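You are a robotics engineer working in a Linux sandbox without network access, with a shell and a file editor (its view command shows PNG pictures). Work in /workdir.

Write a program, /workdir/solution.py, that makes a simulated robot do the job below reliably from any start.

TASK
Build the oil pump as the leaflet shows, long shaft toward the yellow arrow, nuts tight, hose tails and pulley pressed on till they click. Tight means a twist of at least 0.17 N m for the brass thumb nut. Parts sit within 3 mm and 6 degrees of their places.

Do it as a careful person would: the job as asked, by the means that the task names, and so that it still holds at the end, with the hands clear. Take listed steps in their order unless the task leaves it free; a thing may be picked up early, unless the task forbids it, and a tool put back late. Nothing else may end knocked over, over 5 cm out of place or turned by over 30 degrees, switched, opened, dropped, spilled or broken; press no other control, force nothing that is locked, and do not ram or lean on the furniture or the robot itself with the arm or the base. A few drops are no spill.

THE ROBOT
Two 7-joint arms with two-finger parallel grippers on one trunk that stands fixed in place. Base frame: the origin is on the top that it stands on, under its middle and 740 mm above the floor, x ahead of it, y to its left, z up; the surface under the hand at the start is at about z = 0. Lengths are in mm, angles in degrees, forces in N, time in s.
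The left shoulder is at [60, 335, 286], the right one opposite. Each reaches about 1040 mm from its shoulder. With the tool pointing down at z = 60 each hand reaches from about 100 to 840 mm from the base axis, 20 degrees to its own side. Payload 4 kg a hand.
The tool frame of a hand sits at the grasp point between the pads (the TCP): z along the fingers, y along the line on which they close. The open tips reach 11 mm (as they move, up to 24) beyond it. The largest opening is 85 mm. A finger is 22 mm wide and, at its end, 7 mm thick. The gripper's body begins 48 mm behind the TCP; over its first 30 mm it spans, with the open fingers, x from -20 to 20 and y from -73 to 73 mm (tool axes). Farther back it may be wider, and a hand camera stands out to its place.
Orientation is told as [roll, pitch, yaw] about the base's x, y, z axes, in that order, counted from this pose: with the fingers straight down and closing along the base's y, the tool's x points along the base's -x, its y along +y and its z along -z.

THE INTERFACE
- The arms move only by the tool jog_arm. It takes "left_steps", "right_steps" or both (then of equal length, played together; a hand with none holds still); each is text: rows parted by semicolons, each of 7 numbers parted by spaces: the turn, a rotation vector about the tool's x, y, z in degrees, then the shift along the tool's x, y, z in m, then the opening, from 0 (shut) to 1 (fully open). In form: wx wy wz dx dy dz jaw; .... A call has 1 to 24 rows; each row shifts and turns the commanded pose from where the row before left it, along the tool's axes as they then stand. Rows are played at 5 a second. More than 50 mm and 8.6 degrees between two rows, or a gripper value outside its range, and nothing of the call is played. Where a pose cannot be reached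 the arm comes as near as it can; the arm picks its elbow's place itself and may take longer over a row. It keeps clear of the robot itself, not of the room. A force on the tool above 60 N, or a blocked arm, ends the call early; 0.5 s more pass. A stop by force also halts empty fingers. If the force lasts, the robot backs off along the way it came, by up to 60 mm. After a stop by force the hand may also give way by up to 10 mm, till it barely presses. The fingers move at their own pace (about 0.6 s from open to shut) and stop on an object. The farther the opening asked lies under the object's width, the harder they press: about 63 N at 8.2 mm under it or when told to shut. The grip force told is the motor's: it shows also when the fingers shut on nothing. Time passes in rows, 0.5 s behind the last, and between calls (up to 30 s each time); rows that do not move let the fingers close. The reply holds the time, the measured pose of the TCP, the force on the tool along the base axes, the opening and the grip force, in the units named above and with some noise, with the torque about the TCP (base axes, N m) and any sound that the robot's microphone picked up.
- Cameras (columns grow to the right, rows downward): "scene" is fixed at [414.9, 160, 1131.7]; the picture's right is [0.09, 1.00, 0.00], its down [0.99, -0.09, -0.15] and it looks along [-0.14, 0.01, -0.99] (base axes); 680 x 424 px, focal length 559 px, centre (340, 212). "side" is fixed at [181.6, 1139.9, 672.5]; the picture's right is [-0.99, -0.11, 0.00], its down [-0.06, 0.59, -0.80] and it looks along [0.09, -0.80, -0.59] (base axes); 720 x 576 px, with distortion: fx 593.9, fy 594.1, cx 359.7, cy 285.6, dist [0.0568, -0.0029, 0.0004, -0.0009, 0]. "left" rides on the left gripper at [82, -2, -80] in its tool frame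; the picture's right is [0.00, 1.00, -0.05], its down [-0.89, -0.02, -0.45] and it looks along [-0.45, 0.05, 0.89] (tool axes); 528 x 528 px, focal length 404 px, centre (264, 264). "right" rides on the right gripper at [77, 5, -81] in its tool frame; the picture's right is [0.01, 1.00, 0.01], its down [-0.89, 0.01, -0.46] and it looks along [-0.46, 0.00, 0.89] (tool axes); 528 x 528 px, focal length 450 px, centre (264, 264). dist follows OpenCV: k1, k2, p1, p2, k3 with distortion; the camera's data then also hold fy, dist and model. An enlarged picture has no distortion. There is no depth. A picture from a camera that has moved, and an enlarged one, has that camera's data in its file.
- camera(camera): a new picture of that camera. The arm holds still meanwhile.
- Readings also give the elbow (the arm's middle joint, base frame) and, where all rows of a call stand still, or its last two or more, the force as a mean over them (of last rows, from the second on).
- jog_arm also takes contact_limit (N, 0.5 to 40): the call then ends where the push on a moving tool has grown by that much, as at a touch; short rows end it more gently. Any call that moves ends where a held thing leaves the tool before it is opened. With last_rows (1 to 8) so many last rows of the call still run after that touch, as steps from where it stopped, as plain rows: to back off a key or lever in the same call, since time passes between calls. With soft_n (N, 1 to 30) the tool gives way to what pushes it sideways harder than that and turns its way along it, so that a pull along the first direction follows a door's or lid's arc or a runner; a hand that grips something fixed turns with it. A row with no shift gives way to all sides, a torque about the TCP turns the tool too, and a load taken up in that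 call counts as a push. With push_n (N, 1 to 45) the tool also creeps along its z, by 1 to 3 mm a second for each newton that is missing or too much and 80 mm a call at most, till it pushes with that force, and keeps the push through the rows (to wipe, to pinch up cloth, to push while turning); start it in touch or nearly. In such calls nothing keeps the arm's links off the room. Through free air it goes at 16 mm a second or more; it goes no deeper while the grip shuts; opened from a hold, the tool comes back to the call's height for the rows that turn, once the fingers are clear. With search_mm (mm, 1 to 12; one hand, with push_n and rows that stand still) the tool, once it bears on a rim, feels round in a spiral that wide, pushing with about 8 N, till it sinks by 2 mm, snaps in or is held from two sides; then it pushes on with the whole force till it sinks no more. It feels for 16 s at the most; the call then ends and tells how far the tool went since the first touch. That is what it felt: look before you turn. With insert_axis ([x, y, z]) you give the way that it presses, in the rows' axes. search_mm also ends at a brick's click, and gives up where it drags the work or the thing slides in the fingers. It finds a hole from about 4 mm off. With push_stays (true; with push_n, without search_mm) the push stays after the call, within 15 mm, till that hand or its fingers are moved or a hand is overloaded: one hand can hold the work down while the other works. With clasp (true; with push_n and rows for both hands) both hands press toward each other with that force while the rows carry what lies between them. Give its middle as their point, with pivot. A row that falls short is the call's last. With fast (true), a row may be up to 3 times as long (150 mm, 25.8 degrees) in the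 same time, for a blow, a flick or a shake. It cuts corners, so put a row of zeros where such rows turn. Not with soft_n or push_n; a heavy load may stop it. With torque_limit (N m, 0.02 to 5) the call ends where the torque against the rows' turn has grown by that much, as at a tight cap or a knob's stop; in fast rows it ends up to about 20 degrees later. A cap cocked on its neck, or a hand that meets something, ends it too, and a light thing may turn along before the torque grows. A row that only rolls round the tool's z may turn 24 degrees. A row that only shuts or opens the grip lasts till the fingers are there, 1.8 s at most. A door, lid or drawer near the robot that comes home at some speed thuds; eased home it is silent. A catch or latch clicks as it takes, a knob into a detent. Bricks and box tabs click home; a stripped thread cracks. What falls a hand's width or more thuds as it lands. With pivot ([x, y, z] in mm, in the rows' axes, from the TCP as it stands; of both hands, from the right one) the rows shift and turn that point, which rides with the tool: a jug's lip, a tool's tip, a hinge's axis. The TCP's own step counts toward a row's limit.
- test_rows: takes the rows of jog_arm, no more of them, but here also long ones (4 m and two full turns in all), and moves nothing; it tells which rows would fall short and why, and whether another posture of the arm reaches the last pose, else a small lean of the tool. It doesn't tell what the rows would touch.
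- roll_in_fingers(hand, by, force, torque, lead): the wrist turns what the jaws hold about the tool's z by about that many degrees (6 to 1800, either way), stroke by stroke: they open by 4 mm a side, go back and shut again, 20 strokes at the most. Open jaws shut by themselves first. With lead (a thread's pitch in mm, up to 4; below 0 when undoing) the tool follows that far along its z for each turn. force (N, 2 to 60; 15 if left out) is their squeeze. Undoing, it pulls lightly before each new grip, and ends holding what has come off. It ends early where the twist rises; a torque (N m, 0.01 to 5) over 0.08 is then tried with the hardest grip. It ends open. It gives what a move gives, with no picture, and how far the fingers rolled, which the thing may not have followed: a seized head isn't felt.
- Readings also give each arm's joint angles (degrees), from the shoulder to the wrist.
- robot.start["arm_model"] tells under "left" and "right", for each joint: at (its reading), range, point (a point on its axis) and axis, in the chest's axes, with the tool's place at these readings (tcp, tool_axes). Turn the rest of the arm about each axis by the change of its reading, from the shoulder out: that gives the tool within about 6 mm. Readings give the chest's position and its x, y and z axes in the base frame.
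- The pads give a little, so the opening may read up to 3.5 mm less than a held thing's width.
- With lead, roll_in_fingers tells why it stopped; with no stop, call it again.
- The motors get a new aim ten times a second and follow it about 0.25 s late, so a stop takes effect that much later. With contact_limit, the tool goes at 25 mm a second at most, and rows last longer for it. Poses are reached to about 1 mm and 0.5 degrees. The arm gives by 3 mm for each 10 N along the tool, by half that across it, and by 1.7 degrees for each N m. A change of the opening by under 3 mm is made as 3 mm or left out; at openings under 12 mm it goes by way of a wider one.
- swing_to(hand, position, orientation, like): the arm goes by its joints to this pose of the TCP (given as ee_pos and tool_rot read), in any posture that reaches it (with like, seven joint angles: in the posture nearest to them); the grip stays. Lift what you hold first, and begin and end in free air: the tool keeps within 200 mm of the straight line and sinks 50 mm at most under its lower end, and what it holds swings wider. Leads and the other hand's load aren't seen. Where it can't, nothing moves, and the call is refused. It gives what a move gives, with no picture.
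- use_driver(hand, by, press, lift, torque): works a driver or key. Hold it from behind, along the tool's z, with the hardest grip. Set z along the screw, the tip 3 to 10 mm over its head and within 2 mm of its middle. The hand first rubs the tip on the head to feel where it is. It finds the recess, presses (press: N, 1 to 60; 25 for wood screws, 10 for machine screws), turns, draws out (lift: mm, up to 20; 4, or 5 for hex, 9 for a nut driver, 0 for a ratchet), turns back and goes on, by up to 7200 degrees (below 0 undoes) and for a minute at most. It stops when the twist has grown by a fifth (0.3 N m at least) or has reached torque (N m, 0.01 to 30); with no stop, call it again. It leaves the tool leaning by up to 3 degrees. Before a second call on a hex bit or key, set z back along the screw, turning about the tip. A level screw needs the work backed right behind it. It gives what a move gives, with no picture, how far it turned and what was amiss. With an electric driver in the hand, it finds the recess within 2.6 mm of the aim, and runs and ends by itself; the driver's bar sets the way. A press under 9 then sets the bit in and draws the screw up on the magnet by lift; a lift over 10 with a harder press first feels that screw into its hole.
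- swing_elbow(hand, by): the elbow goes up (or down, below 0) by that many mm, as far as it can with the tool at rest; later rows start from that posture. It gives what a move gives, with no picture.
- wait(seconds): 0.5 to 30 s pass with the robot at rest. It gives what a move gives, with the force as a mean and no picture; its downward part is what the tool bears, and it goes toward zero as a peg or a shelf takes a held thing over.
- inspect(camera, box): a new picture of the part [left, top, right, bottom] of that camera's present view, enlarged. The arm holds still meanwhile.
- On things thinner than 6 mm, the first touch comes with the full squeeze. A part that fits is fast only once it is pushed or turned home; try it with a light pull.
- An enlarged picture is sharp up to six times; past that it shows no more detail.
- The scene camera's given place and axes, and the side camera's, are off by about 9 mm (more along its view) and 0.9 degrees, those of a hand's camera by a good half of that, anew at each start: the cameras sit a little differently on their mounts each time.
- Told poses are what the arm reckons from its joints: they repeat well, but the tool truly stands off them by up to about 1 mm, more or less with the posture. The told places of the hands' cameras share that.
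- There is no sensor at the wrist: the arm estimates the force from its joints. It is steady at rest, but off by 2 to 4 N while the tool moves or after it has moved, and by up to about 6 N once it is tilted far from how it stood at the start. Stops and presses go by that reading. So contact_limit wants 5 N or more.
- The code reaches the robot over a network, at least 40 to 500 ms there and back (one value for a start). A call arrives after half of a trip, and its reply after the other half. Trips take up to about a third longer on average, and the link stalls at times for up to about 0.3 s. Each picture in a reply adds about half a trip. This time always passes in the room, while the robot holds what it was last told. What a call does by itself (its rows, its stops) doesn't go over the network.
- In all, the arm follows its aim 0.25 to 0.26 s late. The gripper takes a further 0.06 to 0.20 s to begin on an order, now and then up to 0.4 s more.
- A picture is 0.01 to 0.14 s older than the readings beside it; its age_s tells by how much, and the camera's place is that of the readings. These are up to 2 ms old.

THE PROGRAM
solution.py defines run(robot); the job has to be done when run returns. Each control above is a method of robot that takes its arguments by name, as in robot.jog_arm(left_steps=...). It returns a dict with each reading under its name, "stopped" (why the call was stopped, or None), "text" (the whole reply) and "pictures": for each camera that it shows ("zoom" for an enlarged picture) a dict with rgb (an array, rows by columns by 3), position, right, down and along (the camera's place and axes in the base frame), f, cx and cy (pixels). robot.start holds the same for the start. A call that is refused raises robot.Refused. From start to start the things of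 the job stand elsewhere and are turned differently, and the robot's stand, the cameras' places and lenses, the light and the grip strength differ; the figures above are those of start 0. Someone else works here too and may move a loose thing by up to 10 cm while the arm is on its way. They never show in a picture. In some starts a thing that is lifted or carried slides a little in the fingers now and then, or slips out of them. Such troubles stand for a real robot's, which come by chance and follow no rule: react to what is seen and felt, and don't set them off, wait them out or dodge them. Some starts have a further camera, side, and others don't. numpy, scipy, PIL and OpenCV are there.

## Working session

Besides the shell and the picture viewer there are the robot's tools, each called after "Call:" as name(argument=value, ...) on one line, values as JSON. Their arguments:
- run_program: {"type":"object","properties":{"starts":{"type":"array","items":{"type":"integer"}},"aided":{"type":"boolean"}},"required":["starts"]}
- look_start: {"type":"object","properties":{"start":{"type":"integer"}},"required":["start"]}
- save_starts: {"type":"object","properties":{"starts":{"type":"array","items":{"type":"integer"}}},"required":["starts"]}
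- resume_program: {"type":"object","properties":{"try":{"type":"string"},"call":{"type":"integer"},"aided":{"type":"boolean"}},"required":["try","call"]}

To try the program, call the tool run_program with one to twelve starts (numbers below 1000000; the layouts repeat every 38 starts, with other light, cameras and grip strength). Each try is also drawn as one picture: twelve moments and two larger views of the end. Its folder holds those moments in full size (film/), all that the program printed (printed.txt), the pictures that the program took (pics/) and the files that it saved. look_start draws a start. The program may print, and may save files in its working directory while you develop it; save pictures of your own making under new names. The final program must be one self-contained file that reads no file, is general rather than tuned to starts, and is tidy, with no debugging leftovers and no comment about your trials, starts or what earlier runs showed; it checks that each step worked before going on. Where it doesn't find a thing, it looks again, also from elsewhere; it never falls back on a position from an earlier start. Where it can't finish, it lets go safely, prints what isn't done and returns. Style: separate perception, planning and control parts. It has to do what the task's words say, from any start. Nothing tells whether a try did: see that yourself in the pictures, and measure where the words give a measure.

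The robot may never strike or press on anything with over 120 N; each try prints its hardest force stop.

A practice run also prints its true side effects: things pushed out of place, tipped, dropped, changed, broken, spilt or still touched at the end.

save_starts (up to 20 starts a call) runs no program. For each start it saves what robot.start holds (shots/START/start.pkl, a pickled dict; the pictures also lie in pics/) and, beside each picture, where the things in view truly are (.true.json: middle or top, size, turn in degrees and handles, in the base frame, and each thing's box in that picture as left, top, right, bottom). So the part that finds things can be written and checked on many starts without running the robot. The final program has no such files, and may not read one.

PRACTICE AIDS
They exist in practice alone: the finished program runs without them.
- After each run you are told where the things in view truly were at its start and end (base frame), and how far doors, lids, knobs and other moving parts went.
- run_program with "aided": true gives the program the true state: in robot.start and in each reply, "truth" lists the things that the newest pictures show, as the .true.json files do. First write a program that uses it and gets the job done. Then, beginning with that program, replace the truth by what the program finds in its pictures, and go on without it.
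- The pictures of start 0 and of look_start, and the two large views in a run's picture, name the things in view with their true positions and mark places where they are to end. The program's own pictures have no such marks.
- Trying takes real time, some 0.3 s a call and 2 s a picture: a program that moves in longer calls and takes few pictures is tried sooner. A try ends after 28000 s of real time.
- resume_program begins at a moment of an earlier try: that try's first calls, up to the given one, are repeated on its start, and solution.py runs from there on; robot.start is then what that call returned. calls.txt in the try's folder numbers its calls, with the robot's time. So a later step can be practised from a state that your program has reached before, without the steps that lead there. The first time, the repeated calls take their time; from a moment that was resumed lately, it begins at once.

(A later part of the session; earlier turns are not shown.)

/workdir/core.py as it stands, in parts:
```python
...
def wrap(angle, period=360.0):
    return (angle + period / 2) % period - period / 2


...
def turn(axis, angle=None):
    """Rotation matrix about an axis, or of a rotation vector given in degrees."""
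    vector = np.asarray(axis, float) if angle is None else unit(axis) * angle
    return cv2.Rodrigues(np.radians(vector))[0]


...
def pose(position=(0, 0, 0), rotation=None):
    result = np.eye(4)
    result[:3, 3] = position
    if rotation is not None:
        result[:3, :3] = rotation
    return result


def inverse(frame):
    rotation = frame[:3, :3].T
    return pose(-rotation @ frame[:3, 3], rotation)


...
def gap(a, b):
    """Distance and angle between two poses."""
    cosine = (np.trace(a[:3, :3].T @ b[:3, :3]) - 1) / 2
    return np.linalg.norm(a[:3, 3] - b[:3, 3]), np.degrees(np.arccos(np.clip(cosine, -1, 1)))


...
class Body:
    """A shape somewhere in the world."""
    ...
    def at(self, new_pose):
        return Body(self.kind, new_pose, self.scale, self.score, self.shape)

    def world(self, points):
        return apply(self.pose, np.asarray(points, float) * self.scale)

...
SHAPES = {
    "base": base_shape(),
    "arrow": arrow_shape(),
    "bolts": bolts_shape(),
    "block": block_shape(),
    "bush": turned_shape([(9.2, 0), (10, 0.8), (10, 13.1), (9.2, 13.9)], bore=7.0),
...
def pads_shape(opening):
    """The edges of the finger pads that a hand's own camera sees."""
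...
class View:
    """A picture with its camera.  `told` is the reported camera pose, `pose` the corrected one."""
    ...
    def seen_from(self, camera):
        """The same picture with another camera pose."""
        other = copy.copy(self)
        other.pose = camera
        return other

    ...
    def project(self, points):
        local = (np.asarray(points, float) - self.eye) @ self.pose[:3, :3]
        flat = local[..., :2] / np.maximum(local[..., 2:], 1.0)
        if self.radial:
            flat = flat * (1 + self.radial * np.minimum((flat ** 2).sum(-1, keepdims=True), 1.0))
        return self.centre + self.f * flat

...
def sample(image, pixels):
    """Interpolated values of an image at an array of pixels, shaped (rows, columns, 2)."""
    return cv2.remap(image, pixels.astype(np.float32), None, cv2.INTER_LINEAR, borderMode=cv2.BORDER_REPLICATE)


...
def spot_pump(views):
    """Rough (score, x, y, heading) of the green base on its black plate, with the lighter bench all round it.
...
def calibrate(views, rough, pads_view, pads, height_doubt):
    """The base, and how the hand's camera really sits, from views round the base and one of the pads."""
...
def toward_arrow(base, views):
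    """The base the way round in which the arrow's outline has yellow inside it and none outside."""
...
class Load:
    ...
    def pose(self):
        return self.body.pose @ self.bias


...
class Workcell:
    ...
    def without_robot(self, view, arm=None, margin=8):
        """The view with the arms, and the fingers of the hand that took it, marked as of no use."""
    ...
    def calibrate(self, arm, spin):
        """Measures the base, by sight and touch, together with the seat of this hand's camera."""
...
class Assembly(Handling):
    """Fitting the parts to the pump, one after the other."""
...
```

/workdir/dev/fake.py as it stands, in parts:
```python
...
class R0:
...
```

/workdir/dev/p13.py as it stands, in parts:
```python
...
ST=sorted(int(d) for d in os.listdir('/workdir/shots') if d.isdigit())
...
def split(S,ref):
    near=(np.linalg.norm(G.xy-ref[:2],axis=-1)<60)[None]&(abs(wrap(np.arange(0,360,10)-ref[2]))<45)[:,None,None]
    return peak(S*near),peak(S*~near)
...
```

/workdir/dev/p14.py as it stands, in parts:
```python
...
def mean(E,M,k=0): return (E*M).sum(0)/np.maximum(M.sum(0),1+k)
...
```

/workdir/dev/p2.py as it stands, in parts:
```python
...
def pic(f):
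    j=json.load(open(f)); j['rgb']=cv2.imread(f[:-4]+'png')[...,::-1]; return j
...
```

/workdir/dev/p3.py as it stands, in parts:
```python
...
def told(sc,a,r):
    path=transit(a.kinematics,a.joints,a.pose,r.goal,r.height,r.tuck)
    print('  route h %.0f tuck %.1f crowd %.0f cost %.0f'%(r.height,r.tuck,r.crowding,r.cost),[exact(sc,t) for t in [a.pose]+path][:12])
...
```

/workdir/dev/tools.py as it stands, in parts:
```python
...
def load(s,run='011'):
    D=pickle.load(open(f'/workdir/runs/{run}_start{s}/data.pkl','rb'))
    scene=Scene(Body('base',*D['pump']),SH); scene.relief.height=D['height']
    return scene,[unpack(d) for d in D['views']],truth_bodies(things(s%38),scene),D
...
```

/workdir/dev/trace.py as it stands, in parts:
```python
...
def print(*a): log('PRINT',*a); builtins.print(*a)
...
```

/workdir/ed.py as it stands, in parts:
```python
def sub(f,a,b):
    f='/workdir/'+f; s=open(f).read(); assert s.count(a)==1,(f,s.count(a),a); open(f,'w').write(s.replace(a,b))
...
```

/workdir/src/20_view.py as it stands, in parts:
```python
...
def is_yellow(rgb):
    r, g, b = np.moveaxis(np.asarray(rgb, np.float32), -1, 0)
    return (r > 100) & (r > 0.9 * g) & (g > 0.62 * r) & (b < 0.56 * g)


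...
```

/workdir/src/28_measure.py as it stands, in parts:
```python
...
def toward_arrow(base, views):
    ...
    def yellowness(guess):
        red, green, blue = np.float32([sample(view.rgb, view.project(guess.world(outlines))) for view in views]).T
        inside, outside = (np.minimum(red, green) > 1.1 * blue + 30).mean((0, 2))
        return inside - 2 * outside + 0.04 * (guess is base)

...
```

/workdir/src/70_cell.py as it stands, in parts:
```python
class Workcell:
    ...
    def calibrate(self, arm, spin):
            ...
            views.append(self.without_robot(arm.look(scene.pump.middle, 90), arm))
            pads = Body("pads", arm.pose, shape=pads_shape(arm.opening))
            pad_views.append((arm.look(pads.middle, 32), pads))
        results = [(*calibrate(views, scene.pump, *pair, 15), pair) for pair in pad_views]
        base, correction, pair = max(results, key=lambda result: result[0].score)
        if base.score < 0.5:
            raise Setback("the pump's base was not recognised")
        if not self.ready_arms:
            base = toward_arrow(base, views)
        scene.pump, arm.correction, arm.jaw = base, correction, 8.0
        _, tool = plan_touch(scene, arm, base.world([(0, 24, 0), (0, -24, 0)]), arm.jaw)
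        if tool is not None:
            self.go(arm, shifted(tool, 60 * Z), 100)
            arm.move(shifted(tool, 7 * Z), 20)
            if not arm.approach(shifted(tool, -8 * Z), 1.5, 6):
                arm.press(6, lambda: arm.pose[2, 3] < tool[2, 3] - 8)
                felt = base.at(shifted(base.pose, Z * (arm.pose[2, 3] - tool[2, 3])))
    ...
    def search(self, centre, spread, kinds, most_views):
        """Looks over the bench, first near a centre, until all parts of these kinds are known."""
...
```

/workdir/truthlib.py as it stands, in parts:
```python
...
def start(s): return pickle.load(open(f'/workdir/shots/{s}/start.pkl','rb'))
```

```bash
cd /workdir/dev && export OMP_NUM_THREADS=1 && cat > p22.py <<'E'
# arrow check as the program does it: joint calibration, then the test with raw and with corrected views
from p2 import *
cv2.setNumThreads(1)
R=pickle.load(open('/tmp/spot/ref.pkl','rb'))
outline=SHAPES['arrow'].edges[:,:3]; outs=[outline+g*(outline-outline.mean(0)) for g in (-.3,.3)]
def one(d,flip=180):
    s=int(d.split('start')[1]); fs=sorted(glob.glob(d+'/pics/0[0-9][0-9]_zoom.json'))[:6]
    V=[View(pic(f)) for f in fs[0::2]]; PV=View(pic(fs[5])); x,y,yaw=np.median(R[s%38],0)
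    c=Assembly(R0(s)); res=[]
    for a in c.arms.values():
        if abs(V[0].f/a.lens.f-1)>3: continue
        pads=Body('pads',PV.told@inverse(a.mount),shape=pads_shape(30.))
        res.append(a.hand)
    return s,V,PV,c,(x,y,yaw+flip)
if __name__=='__main__':
    s,V,PV,c,(x,y,yaw)=one('/workdir/runs/046_start2')
    print(pic(sorted(glob.glob('/workdir/runs/046_start2/pics/018_zoom.json'))[0]).keys())
    print(PV.told.round(2)); print(V[2].told.round(2))
E
python3 p22.py; sed -n 14,18p ../runs/046_start2/calls.txt; ls ../runs/046_start2
```

```text
dict_keys(['position', 'right', 'down', 'along', 'f', 'cx', 'cy', 'age_s', 'rgb'])
[[ -0.83  -0.48  -0.27 306.6 ]
 [ -0.55   0.74   0.38 -83.4 ]
 [  0.02   0.47  -0.88 298.9 ]
 [  0.     0.     0.     1.  ]]
[[ -0.83  -0.48  -0.27 306.6 ]
 [ -0.55   0.74   0.38 -83.4 ]
 [  0.02   0.47  -0.88 298.9 ]
 [  0.     0.     0.     1.  ]]
14 29.2 s inspect
15 29.6 s inspect
16 33.2 s jog_arm
17 34.8 s jog_arm
18 37.3 s jog_arm
calls.txt
film
film.png
pics
printed.txt
solution.py
```

```bash
cd /workdir/dev && export OMP_NUM_THREADS=1 && cat > p22.py <<'E'
# arrow check as the program does it: joint calibration, then the test with raw and with corrected views
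from p2 import *
cv2.setNumThreads(1)
R=pickle.load(open('/tmp/spot/ref.pkl','rb'))
outline=SHAPES['arrow'].edges[:,:3]; outs=[outline+g*(outline-outline.mean(0)) for g in (-.3,.3)]
def parts(b,V):
    C=np.float32([sample(v.rgb,v.project(b.world(outs))) for v in V]); return (C[...,:2].min(-1)>1.1*C[...,2]+30).mean((0,2)).round(2).tolist()
def one(d):
    s=int(d.split('start')[1]); fs=sorted(glob.glob(d+'/pics/0[0-9][0-9]_zoom.json'))[:6]
    if len(fs)<6: return
    V=[View(pic(f)) for f in fs[0::2]]; PV=View(pic(fs[5])); x,y,yaw=np.median(R[s%38],0)
    try: c=Assembly(R0(s))
    except FileNotFoundError: return
    rough=Body('base',pose((x,y,28),turn(Z*(yaw+180))),.96)
    a=min(c.arms.values(),key=lambda a:gap(a.pose,rough.pose)[0])
    b,corr=calibrate(V,rough,PV,Body('pads',PV.told@inverse(a.mount),shape=pads_shape(30.)),15)
    W=[v.seen_from(v.told@corr) for v in V]; right=b.at(b.pose@pose(rotation=turn(Z*180)))
    print(s,s%38,a.hand,round(b.score,2),'raw',parts(right,V),parts(b,V),'corrected',parts(right,W),parts(b,W),
          'flips wrong',toward_arrow(b,W) is not b,'keeps right',toward_arrow(right,W) is right,flush=True)
for pat in sys.argv[1:]:
    for d in sorted(glob.glob('/workdir/runs/'+pat)): one(d)
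E
time python3 p22.py '046_*'
```

```text
10 10 right 0.82 raw [0.62, 0.27] [0.0, 0.0] corrected [1.0, 0.1] [0.0, 0.0] flips wrong True keeps right True
1150 10 right 0.85 raw [0.81, 0.27] [0.0, 0.0] corrected [1.0, 0.14] [0.0, 0.0] flips wrong True keeps right True
2 2 right 0.01 raw [0.4, 0.19] [0.0, 0.0] corrected [1.0, 0.0] [0.0, 0.0] flips wrong True keeps right True
2128 0 right 0.82 raw [0.57, 0.36] [0.0, 0.17] corrected [1.0, 0.06] [0.0, 0.0] flips wrong True keeps right True
36 36 left 0.78 raw [0.26, 0.05] [0.0, 0.0] corrected [0.33, 0.04] [0.0, 0.0] flips wrong True keeps right True
51 13 right 0.83 raw [0.85, 0.21] [0.0, 0.0] corrected [0.98, 0.05] [0.0, 0.0] flips wrong True keeps right True
86 10 right 0.86 raw [0.78, 0.09] [0.0, 0.0] corrected [1.0, 0.0] [0.0, 0.0] flips wrong True keeps right True
95 19 right 0.8 raw [0.49, 0.11] [0.07, 0.04] corrected [0.7, 0.11] [0.06, 0.07] flips wrong True keeps right True
real	0m4.882s
user	0m4.720s
sys	0m0.124s
```

```bash
cd /workdir && export OMP_NUM_THREADS=1 && python3 - <<'E'
from ed import *
sub('src/70_cell.py','base = toward_arrow(base, views)','base = toward_arrow(base, [view.seen_from(view.told @ correction) for view in views])')
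sub('src/28_measure.py','return inside - 2 * outside + 0.04 * (guess is base)','return max(inside - 2 * outside, 0) + 0.04 * (guess is base)')
E
python3 build.py final && grep -n "toward_arrow" solution.py && cd dev && python3 - <<'E'
import re
t=open('p22.py').read()
t=t.replace("""    a=min(c.arms.values(),key=lambda a:gap(a.pose,rough.pose)[0])
    b,corr=calibrate(V,rough,PV,Body('pads',PV.told@inverse(a.mount),shape=pads_shape(30.)),15)
""","""    b,corr,a=max(((*calibrate(V,rough,PV,Body('pads',PV.told@inverse(a.mount),shape=pads_shape(30.)),15),a) for a in c.arms.values()),key=lambda r:r[0].score)
""")
open('p22.py','w').write(t)
E
(python3 p22.py '025_*' '029_*' '031_*' '032_*' '046_*' > /tmp/a1.txt & python3 p22.py '035_*' '039_*' '040_*' '041_*' '042_*' > /tmp/a2.txt; wait); cat /tmp/a1.txt /tmp/a2.txt | wc -l; cat /tmp/a1.txt /tmp/a2.txt | grep -c "True keeps right True"; cat /tmp/a1.txt /tmp/a2.txt | python3 -c "
import sys,re
for l in sys.stdin:
    m=re.search(r'corrected \[(.*?), (.*?)\] \[(.*?), (.*?)\]',l); a,b,c,d=map(float,m.groups())
    if a-2*b<.6 or c-2*d>0 or 'False' in l: print(l.strip())
"
```

```text
1091:def toward_arrow(base, views):
2469:            base = toward_arrow(base, [view.seen_from(view.told @ correction) for view in views])
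48
48
1288 34 right 0.87 raw [0.73, 0.36] [0.0, 0.0] corrected [0.94, 0.2] [0.0, 0.0] flips wrong True keeps right True
1290 36 left 0.76 raw [0.07, 0.09] [0.0, 0.0] corrected [0.35, 0.0] [0.0, 0.0] flips wrong True keeps right True
36 36 left 0.78 raw [0.26, 0.05] [0.0, 0.0] corrected [0.33, 0.04] [0.0, 0.0] flips wrong True keeps right True
95 19 right 0.8 raw [0.49, 0.11] [0.07, 0.04] corrected [0.7, 0.11] [0.06, 0.07] flips wrong True keeps right True
```

```bash
cd /workdir/dev && export OMP_NUM_THREADS=1 && cat /tmp/a1.txt /tmp/a2.txt | awk '{print $2}' | sort -n | uniq | tr '\n' ' '; echo; cat p13.py | head -20; cat > p23.py <<'E'
from p13 import *
import core
cv2.setNumThreads(1)
R=pickle.load(open('/tmp/spot/ref.pkl','rb'))
def loose(rgb):
    r,g,b=np.moveaxis(np.asarray(rgb,np.float32),-1,0); return np.minimum(r,g)>1.1*b+30
G=spot_pump.__globals__; strict=G['is_yellow']; bad={0:[],1:[]}; low=[9,9]
for s in ST[int(sys.argv[1])::2]:
    c=Assembly(R0(s)); P=c.robot.start['pictures']; ref=np.median(R[s%38],0)
    V=[c.without_robot(View(p),c.arms.get(n),0) for n,p in P.items()]
    for i,f in enumerate((strict,loose)):
        G['is_yellow']=f; k=spot_pump(V); d=np.hypot(k[1]-ref[0],k[2]-ref[1]); e=abs(wrap(k[3]-ref[2])); low[i]=min(low[i],k[0])
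        if d>25 or e>11: bad[i].append((s,s%38,round(k[0],3),round(d),round(e)))
print(bad,low)
E
time (python3 p23.py 0 & python3 p23.py 1; wait); grep -n is_yellow ../src/*.py
```

```text
0 1 2 3 4 5 6 7 8 9 10 11 12 13 14 15 16 17 18 19 20 21 22 23 24 25 30 31 33 34 36 
# margin of the rough search for the base: true peak against best false peak
from fake import *
import os
G=Grid(5.0)
span=np.arange(-26,27)*G.cell; dx,dy=np.meshgrid(span,span,indexing='ij')
def layers(view,small):
    value=view.rgb.max(-1); dark=(value<0.45*np.median(value))&(np.ptp(view.rgb,axis=-1)<22)
    E,S=[],[]
    for mask,z in ((is_green(view.rgb),25),(dark,2),(is_yellow(view.rgb),2)):
        px=view.project(G.points(z)); S.append(view.shows(px)); E.append(sample(mask.astype(np.float32),px)*S[-1])
    return np.float32(E),np.array(S)
def scores(E):
    out=[]
    for yaw in range(0,360,10):
        c,s,_=level(yaw); u,v=dx*c+dy*s,dy*c-dx*s
        block=(abs(u)<58)&(abs(v)<43); plate=(abs(u)<100)&(abs(v)<55)&(abs(u)>62); arrow=np.hypot(u-85,v)<18
        out.append(np.prod([cv2.filter2D(e,-1,np.float32(k/k.sum())) for e,k in zip(E,(block,plate&~arrow,arrow))],0))
    return np.array(out)
def peak(S):
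    y,i,j=np.unravel_index(S.argmax(),S.shape); return float(S.max()),*G.xy[i,j],y*10.
{0: [(7, 7, 0.304, 27, 0), (3038, 36, 0.203, 24, 180)], 1: [(7, 7, 0.316, 27, 0)]} [0.10542688370441572, 0.10907636578745526]
{0: [(92, 16, 0.127, 31, 0), (2044, 30, 0.121, 30, 0)], 1: [(2044, 30, 0.129, 30, 0)]} [0.06542339705703865, 0.08394590304473817]
../src/20_view.py:142:def is_yellow(rgb):
../src/20_view.py:156:        masks = green, value < np.where(green, 0.3, 0.6), (value > 0.7) & ~green, is_yellow(view.rgb)
real	3m3.565s
user	5m51.605s
sys	0m5.080s
```

```bash
cd /workdir && export OMP_NUM_THREADS=1 && python3 - <<'E'
from ed import *
sub('src/20_view.py','    return (r > 100) & (r > 0.9 * g) & (g > 0.62 * r) & (b < 0.56 * g)','    return np.minimum(r, g) > 1.1 * b + 30')
sub('src/28_measure.py','''        red, green, blue = np.float32([sample(view.rgb, view.project(guess.world(outlines))) for view in views]).T
        inside, outside = (np.minimum(red, green) > 1.1 * blue + 30).mean((0, 2))
''','''        colours = [sample(view.rgb, view.project(guess.world(outlines))) for view in views]
        inside, outside = is_yellow(colours).mean((0, 2))
''')
E
python3 build.py final && sed -n 1088,1103p solution.py && cd dev && (python3 p22.py '025_*' '029_*' '046_*' > /tmp/a1.txt & python3 p22.py '031_*' '032_*' '035_*' '039_*' '040_*' '041_*' '042_*' > /tmp/a2.txt; wait); cat /tmp/a1.txt /tmp/a2.txt | wc -l; cat /tmp/a1.txt /tmp/a2.txt | grep -c "True keeps right True"; cd ..; awk 'length>120' solution.py | wc -l; wc -l solution.py; grep -nE "open\(|pickle|imread|imwrite|np\.load|np\.save" solution.py; python3 -m pyflakes solution.py 2>&1 | head; diff final_b.py solution.py
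```

```text
    return base, nudge(values[5:11])


def toward_arrow(base, views):
    """The base the way round in which the arrow's outline has yellow inside it and none outside."""
    outline = SHAPES["arrow"].edges[:, :3]
    outlines = [outline + growth * (outline - outline.mean(0)) for growth in (-0.3, 0.3)]

    def yellowness(guess):
        colours = [sample(view.rgb, view.project(guess.world(outlines))) for view in views]
        inside, outside = is_yellow(colours).mean((0, 2))
        return max(inside - 2 * outside, 0) + 0.04 * (guess is base)

    return max(base, base.at(base.pose @ pose(rotation=turn(Z * 180))), key=yellowness)


48
48
0
2943 solution.py
python3.13: No module named pyflakes
728c728
<     return (r > 100) & (r > 0.9 * g) & (g > 0.62 * r) & (b < 0.56 * g)
---
>     return np.minimum(r, g) > 1.1 * b + 30
732c732,735
<     """Rough (score, x, y, heading) of the green base on its black plate with the yellow arrow."""
---
>     """Rough (score, x, y, heading) of the green base on its black plate, with the lighter bench all round it.
> 
>     The views that show a place have to agree on its colour.
>     """
734c737
<     evidence = np.zeros(grid.shape + (3,), np.float32)
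---
>     votes, voters = np.zeros((2, 4) + grid.shape, np.float32)
736,739c739,741
<         value = view.rgb.max(-1)
<         dark = (value < 0.45 * np.median(value)) & (np.ptp(view.rgb, axis=-1) < 22)
<         layers = ((is_green(view.rgb), 25), (dark, 2), (is_yellow(view.rgb), 2))
<         for k, (mask, z) in enumerate(layers):
---
>         green, value = is_green(view.rgb), view.rgb.max(-1) / np.median(view.rgb.max(-1)[view.usable])
>         masks = green, value < np.where(green, 0.3, 0.6), (value > 0.7) & ~green, is_yellow(view.rgb)
>         for k, (mask, z) in enumerate(zip(masks, (25, 2, -5, 2))):
741,744c743,746
<             seen = sample(mask.astype(np.float32), pixels) * view.shows(pixels)
<             evidence[..., k] = np.maximum(evidence[..., k], seen)
<     span = np.arange(-26, 27) * grid.cell
<     dx, dy = np.meshgrid(span, span, indexing="ij")
---
>             votes[k] += sample(mask.astype(np.float32), pixels) * view.shows(pixels)
>             voters[k] += view.shows(pixels)
>     evidence, window = votes / (voters + 0.1), np.moveaxis(np.mgrid[-26:27, -26:27], 0, -1) * grid.cell
>     in_reach = np.exp(-(np.linalg.norm(grid.xy - (350, 0), axis=-1) / 550) ** 4)
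747,754c749,755
<         c, s, _ = level(yaw)
<         u, v = dx * c + dy * s, dy * c - dx * s
<         block = (abs(u) < 58) & (abs(v) < 43)
<         plate = (abs(u) < 100) & (abs(v) < 55) & (abs(u) > 62)
<         arrow = np.hypot(u - 85, v) < 18
<         score = np.ones(grid.shape, np.float32)
<         for k, kernel in enumerate((block, plate & ~arrow, arrow)):
<             score *= cv2.filter2D(evidence[..., k], -1, (kernel / kernel.sum()).astype(np.float32))
---
>         u, v = np.moveaxis(window @ turn(Z * yaw)[:2, :2], -1, 0)
>         off_plate = np.maximum(abs(u) - 100, abs(v) - 55)
>         zones = ((abs(u) < 55) & (abs(v) < 40), (off_plate < -2) & (abs(u) > 62),
>                  (off_plate > 6) & (off_plate < 25), np.hypot(u - 85, v) < 18)
>         block, plate, bench, arrow = (cv2.filter2D(layer, -1, np.float32(zone / zone.sum()))
>                                       for layer, zone in zip(evidence, zones))
>         score = (block * plate * bench) ** 2 * (1 + arrow) * in_reach
1089a1091,1103
> def toward_arrow(base, views):
>     """The base the way round in which the arrow's outline has yellow inside it and none outside."""
>     outline = SHAPES["arrow"].edges[:, :3]
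>     outlines = [outline + growth * (outline - outline.mean(0)) for growth in (-0.3, 0.3)]
> 
>     def yellowness(guess):
>         colours = [sample(view.rgb, view.project(guess.world(outlines))) for view in views]
>         inside, outside = is_yellow(colours).mean((0, 2))
>         return max(inside - 2 * outside, 0) + 0.04 * (guess is base)
> 
>     return max(base, base.at(base.pose @ pose(rotation=turn(Z * 180))), key=yellowness)
> 
> 
2417c2431
<         evidence = [View(picture) for picture in pictures.values()]
---
>         evidence = [self.without_robot(View(picture), self.arms.get(name), 0) for name, picture in pictures.items()]
2420c2434
<             if score > 0.14:
---
>             if score > 0.09:
2424c2438
<             evidence.append(arm.look())
---
>             evidence.append(self.without_robot(arm.look(), arm, 0))
2453a2468,2469
>         if not self.ready_arms:
>             base = toward_arrow(base, [view.seen_from(view.told @ correction) for view in views])
```

```bash
cd /workdir && grep -n "class Relief" -A60 solution.py | head -120; grep -n "class Scene" -A45 solution.py
```

```text
805:class Relief:
806-    """How high whatever stands on the bench can be at most: every line of sight to bare bench is free."""
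807-    CELL = 10.0
808-    TOP = 500.0           # this high means a wall, or unknown
809-    TALLEST = 300.0       # of things that stand on the bench
810-
811-    def __init__(self, centre):
812-        self.grid = Grid(self.CELL)
813-        self.height = np.full(self.grid.shape, self.TOP)
814-        self.from_pump = np.linalg.norm(self.grid.xy - centre[:2], axis=-1)
815-        self.bench = self.from_pump < 120
816-        self._room = None
817-
818-    @property
819-    def bare(self):
820-        return self.bench & (self.height == 0)
821-
822-    def inland(self, point):
823-        """How far a point lies inside the bench's outline."""
824-        return depth_in(self.bench)[self.grid.index(point)] * self.CELL
825-
826-    def likely_bench(self, z):
827-        return self.grid.points(z)[self.bare if self.bare.sum() > 500 else abs(self.from_pump - 180) < 60]
828-
829-    def widen(self, view, top, z):
830-        """Takes a mask of the bench top into the bench's outline."""
831-        pixels = view.project(self.grid.points(z))
832-        seen = view.shows(pixels) & (sample(top.astype(np.float32), pixels) > 0.5)
833-        hull = cv2.convexHull(np.argwhere(self.bench | morph(seen, cv2.MORPH_ERODE, 2))[:, ::-1].astype(np.int32))
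834-        self.bench = cv2.fillConvexPoly(np.zeros(self.grid.shape, np.uint8), hull, 1).astype(bool)
835-
836-    def carve(self, view, free, z, doubt):
837-        """Lowers the relief to the lines of sight through the free pixels, less a rim of `doubt` mm."""
838-        density = view.f / np.linalg.norm(view.at_height(view.centre, z) - view.eye)
839-        free = morph(morph(free, cv2.MORPH_CLOSE, 15 * density), cv2.MORPH_ERODE, doubt * density)
840-        for height in np.arange(0, min(self.TOP, view.eye[2] - z - 20), self.CELL):
841-            cells = np.nonzero(self.height > height)
842-            pixels = view.project(np.column_stack([self.grid.xy[cells], np.full(len(cells[0]), z + height)]))
843-            seen = view.shows(pixels)
844-            u, v = np.rint(pixels[seen]).astype(int).T
845-            seen[seen] = free[v, u]
846-            self.height[cells[0][seen], cells[1][seen]] = height
847-        enclosed = self.bench | ndimage.binary_closing(self.height == 0, disc(18))
848-        self.height[enclosed] = np.minimum(self.height[enclosed], self.TALLEST)
849-        self._room = None
850-
851-    def lower(self, centres, radii, heights):
852-        for centre, radius, height in zip(centres, radii, heights):
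853-            under = np.linalg.norm(self.grid.xy - centre[:2], axis=-1) < radius
854-            self.height[under] = np.minimum(self.height[under], max(height, 0))
855-        self._room = None
856-
857-    def leaflet(self):
858-        """The height of the leaflet, found by its foot.  It leans back, so that lines of sight pass under it."""
859-        def beyond_foot(offsets, yaw):
860-            return (abs(offsets @ turn(Z * yaw)[:2, :2]) - (LEAFLET_DEPTH / 2, LEAFLET_WIDTH / 2)).max(-1)
861-
862-        window, yaws = np.moveaxis(np.mgrid[-28:29, -28:29], 0, -1) * self.CELL, range(0, 180, 3)
863-        patterns = [np.where(beyond < 0, -1.0, beyond < 40) for beyond in (beyond_foot(window, yaw) for yaw in yaws)]
864-        bareness = np.where(self.bare, 1.0, -0.3 * self.bench).astype(np.float32)
865-        matches = np.array([cv2.filter2D(bareness, -1, pattern) for pattern in patterns])
1652:class Scene:
1653-    """What is known of the bench: the pump as built so far, the loose parts and the rest."""
1654-
1655-    def __init__(self, pump, shoulders):
1656-        self.pump = pump
1657-        self.mast = mast()
1658-        self.fixed = self.mast + [column(shoulder) for shoulder in shoulders]
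1659-        self.relief = Relief(pump.middle)
1660-        self.loose = []
1661-        self.upset = set()    # kinds of which one may have fallen over
1662-        self.doubts = []      # places where a part was expected and not got
1663-        self.fitted = {}      # (kind, place): pose in the pump's nominal frame
1664-
1665-    @property
1666-    def bench(self):
1667-        return self.pump.world((0, 0, -BASE_HEIGHT))[2]
1668-
1669-    def anchor(self, frame):
1670-        """Puts the pump at this pose, and what lies on the bench at the height that goes with it."""
1671-        for body in self.loose:
1672-            body.pose = shifted(body.pose, Z * (frame[2, 3] - self.pump.pose[2, 3]))
1673-        self.pump = self.pump.at(frame)
1674-
1675-    def bodies(self, but=None):
1676-        return [body for body in [self.pump] + self.fixed + self.loose if body is not but]
1677-
1678-    def seat(self, kind, place, height=None, yaw=0.0):
1679-        """A part at its place in the pump, seated or with its underside at another nominal height."""
1680-        height = PARTS[kind].home if height is None else height
1681-        rotation = self.pump.pose[:3, :3] @ turn(Z * yaw)
1682-        return Body(kind, pose(self.pump.world((*place, height)), rotation), self.pump.scale)
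1683-
1684-    def built(self):
1685-        return [self.seat(kind, place, yaw=heading(frame[:, 0])) for (kind, place), frame in self.fitted.items()]
1686-
1687-    def lacks(self, kind):
1688-        """How many things of a kind are still about on the bench."""
1689-        return 1 if kind == "block" else sum((kind, place) not in self.fitted for place in PARTS[kind].places)
1690-
1691-    def any_upset(self, kinds):
1692-        return not self.upset.isdisjoint(kinds)
1693-
1694-    def doubted(self, body):
1695-        """How much speaks against a part being where it was seen: vain tries there, and a place at the bench's edge."""
1696-        tries = sum(np.linalg.norm(body.middle - place) < 15 for place in self.doubts)
1697-        return tries + 3 * (self.relief.inland(body.middle) < 45)
```

```bash
cd /workdir && cp solution.py final_c.py && cp -r src src_047 && tail -12 solution.py
```

```text
            self.last_used.travel(plan_parking(self.scene, self.last_used, busy))


def run(robot):
    job = Assembly(robot)
    try:
        job.build()
        print("The oil pump is built.")
    except (Setback, robot.Refused) as trouble:
        print(f"Stopped: {trouble}. Not fitted: {', '.join(job.unfinished())}.")
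    with contextlib.suppress(Setback, robot.Refused):
        job.clear_hands()
```

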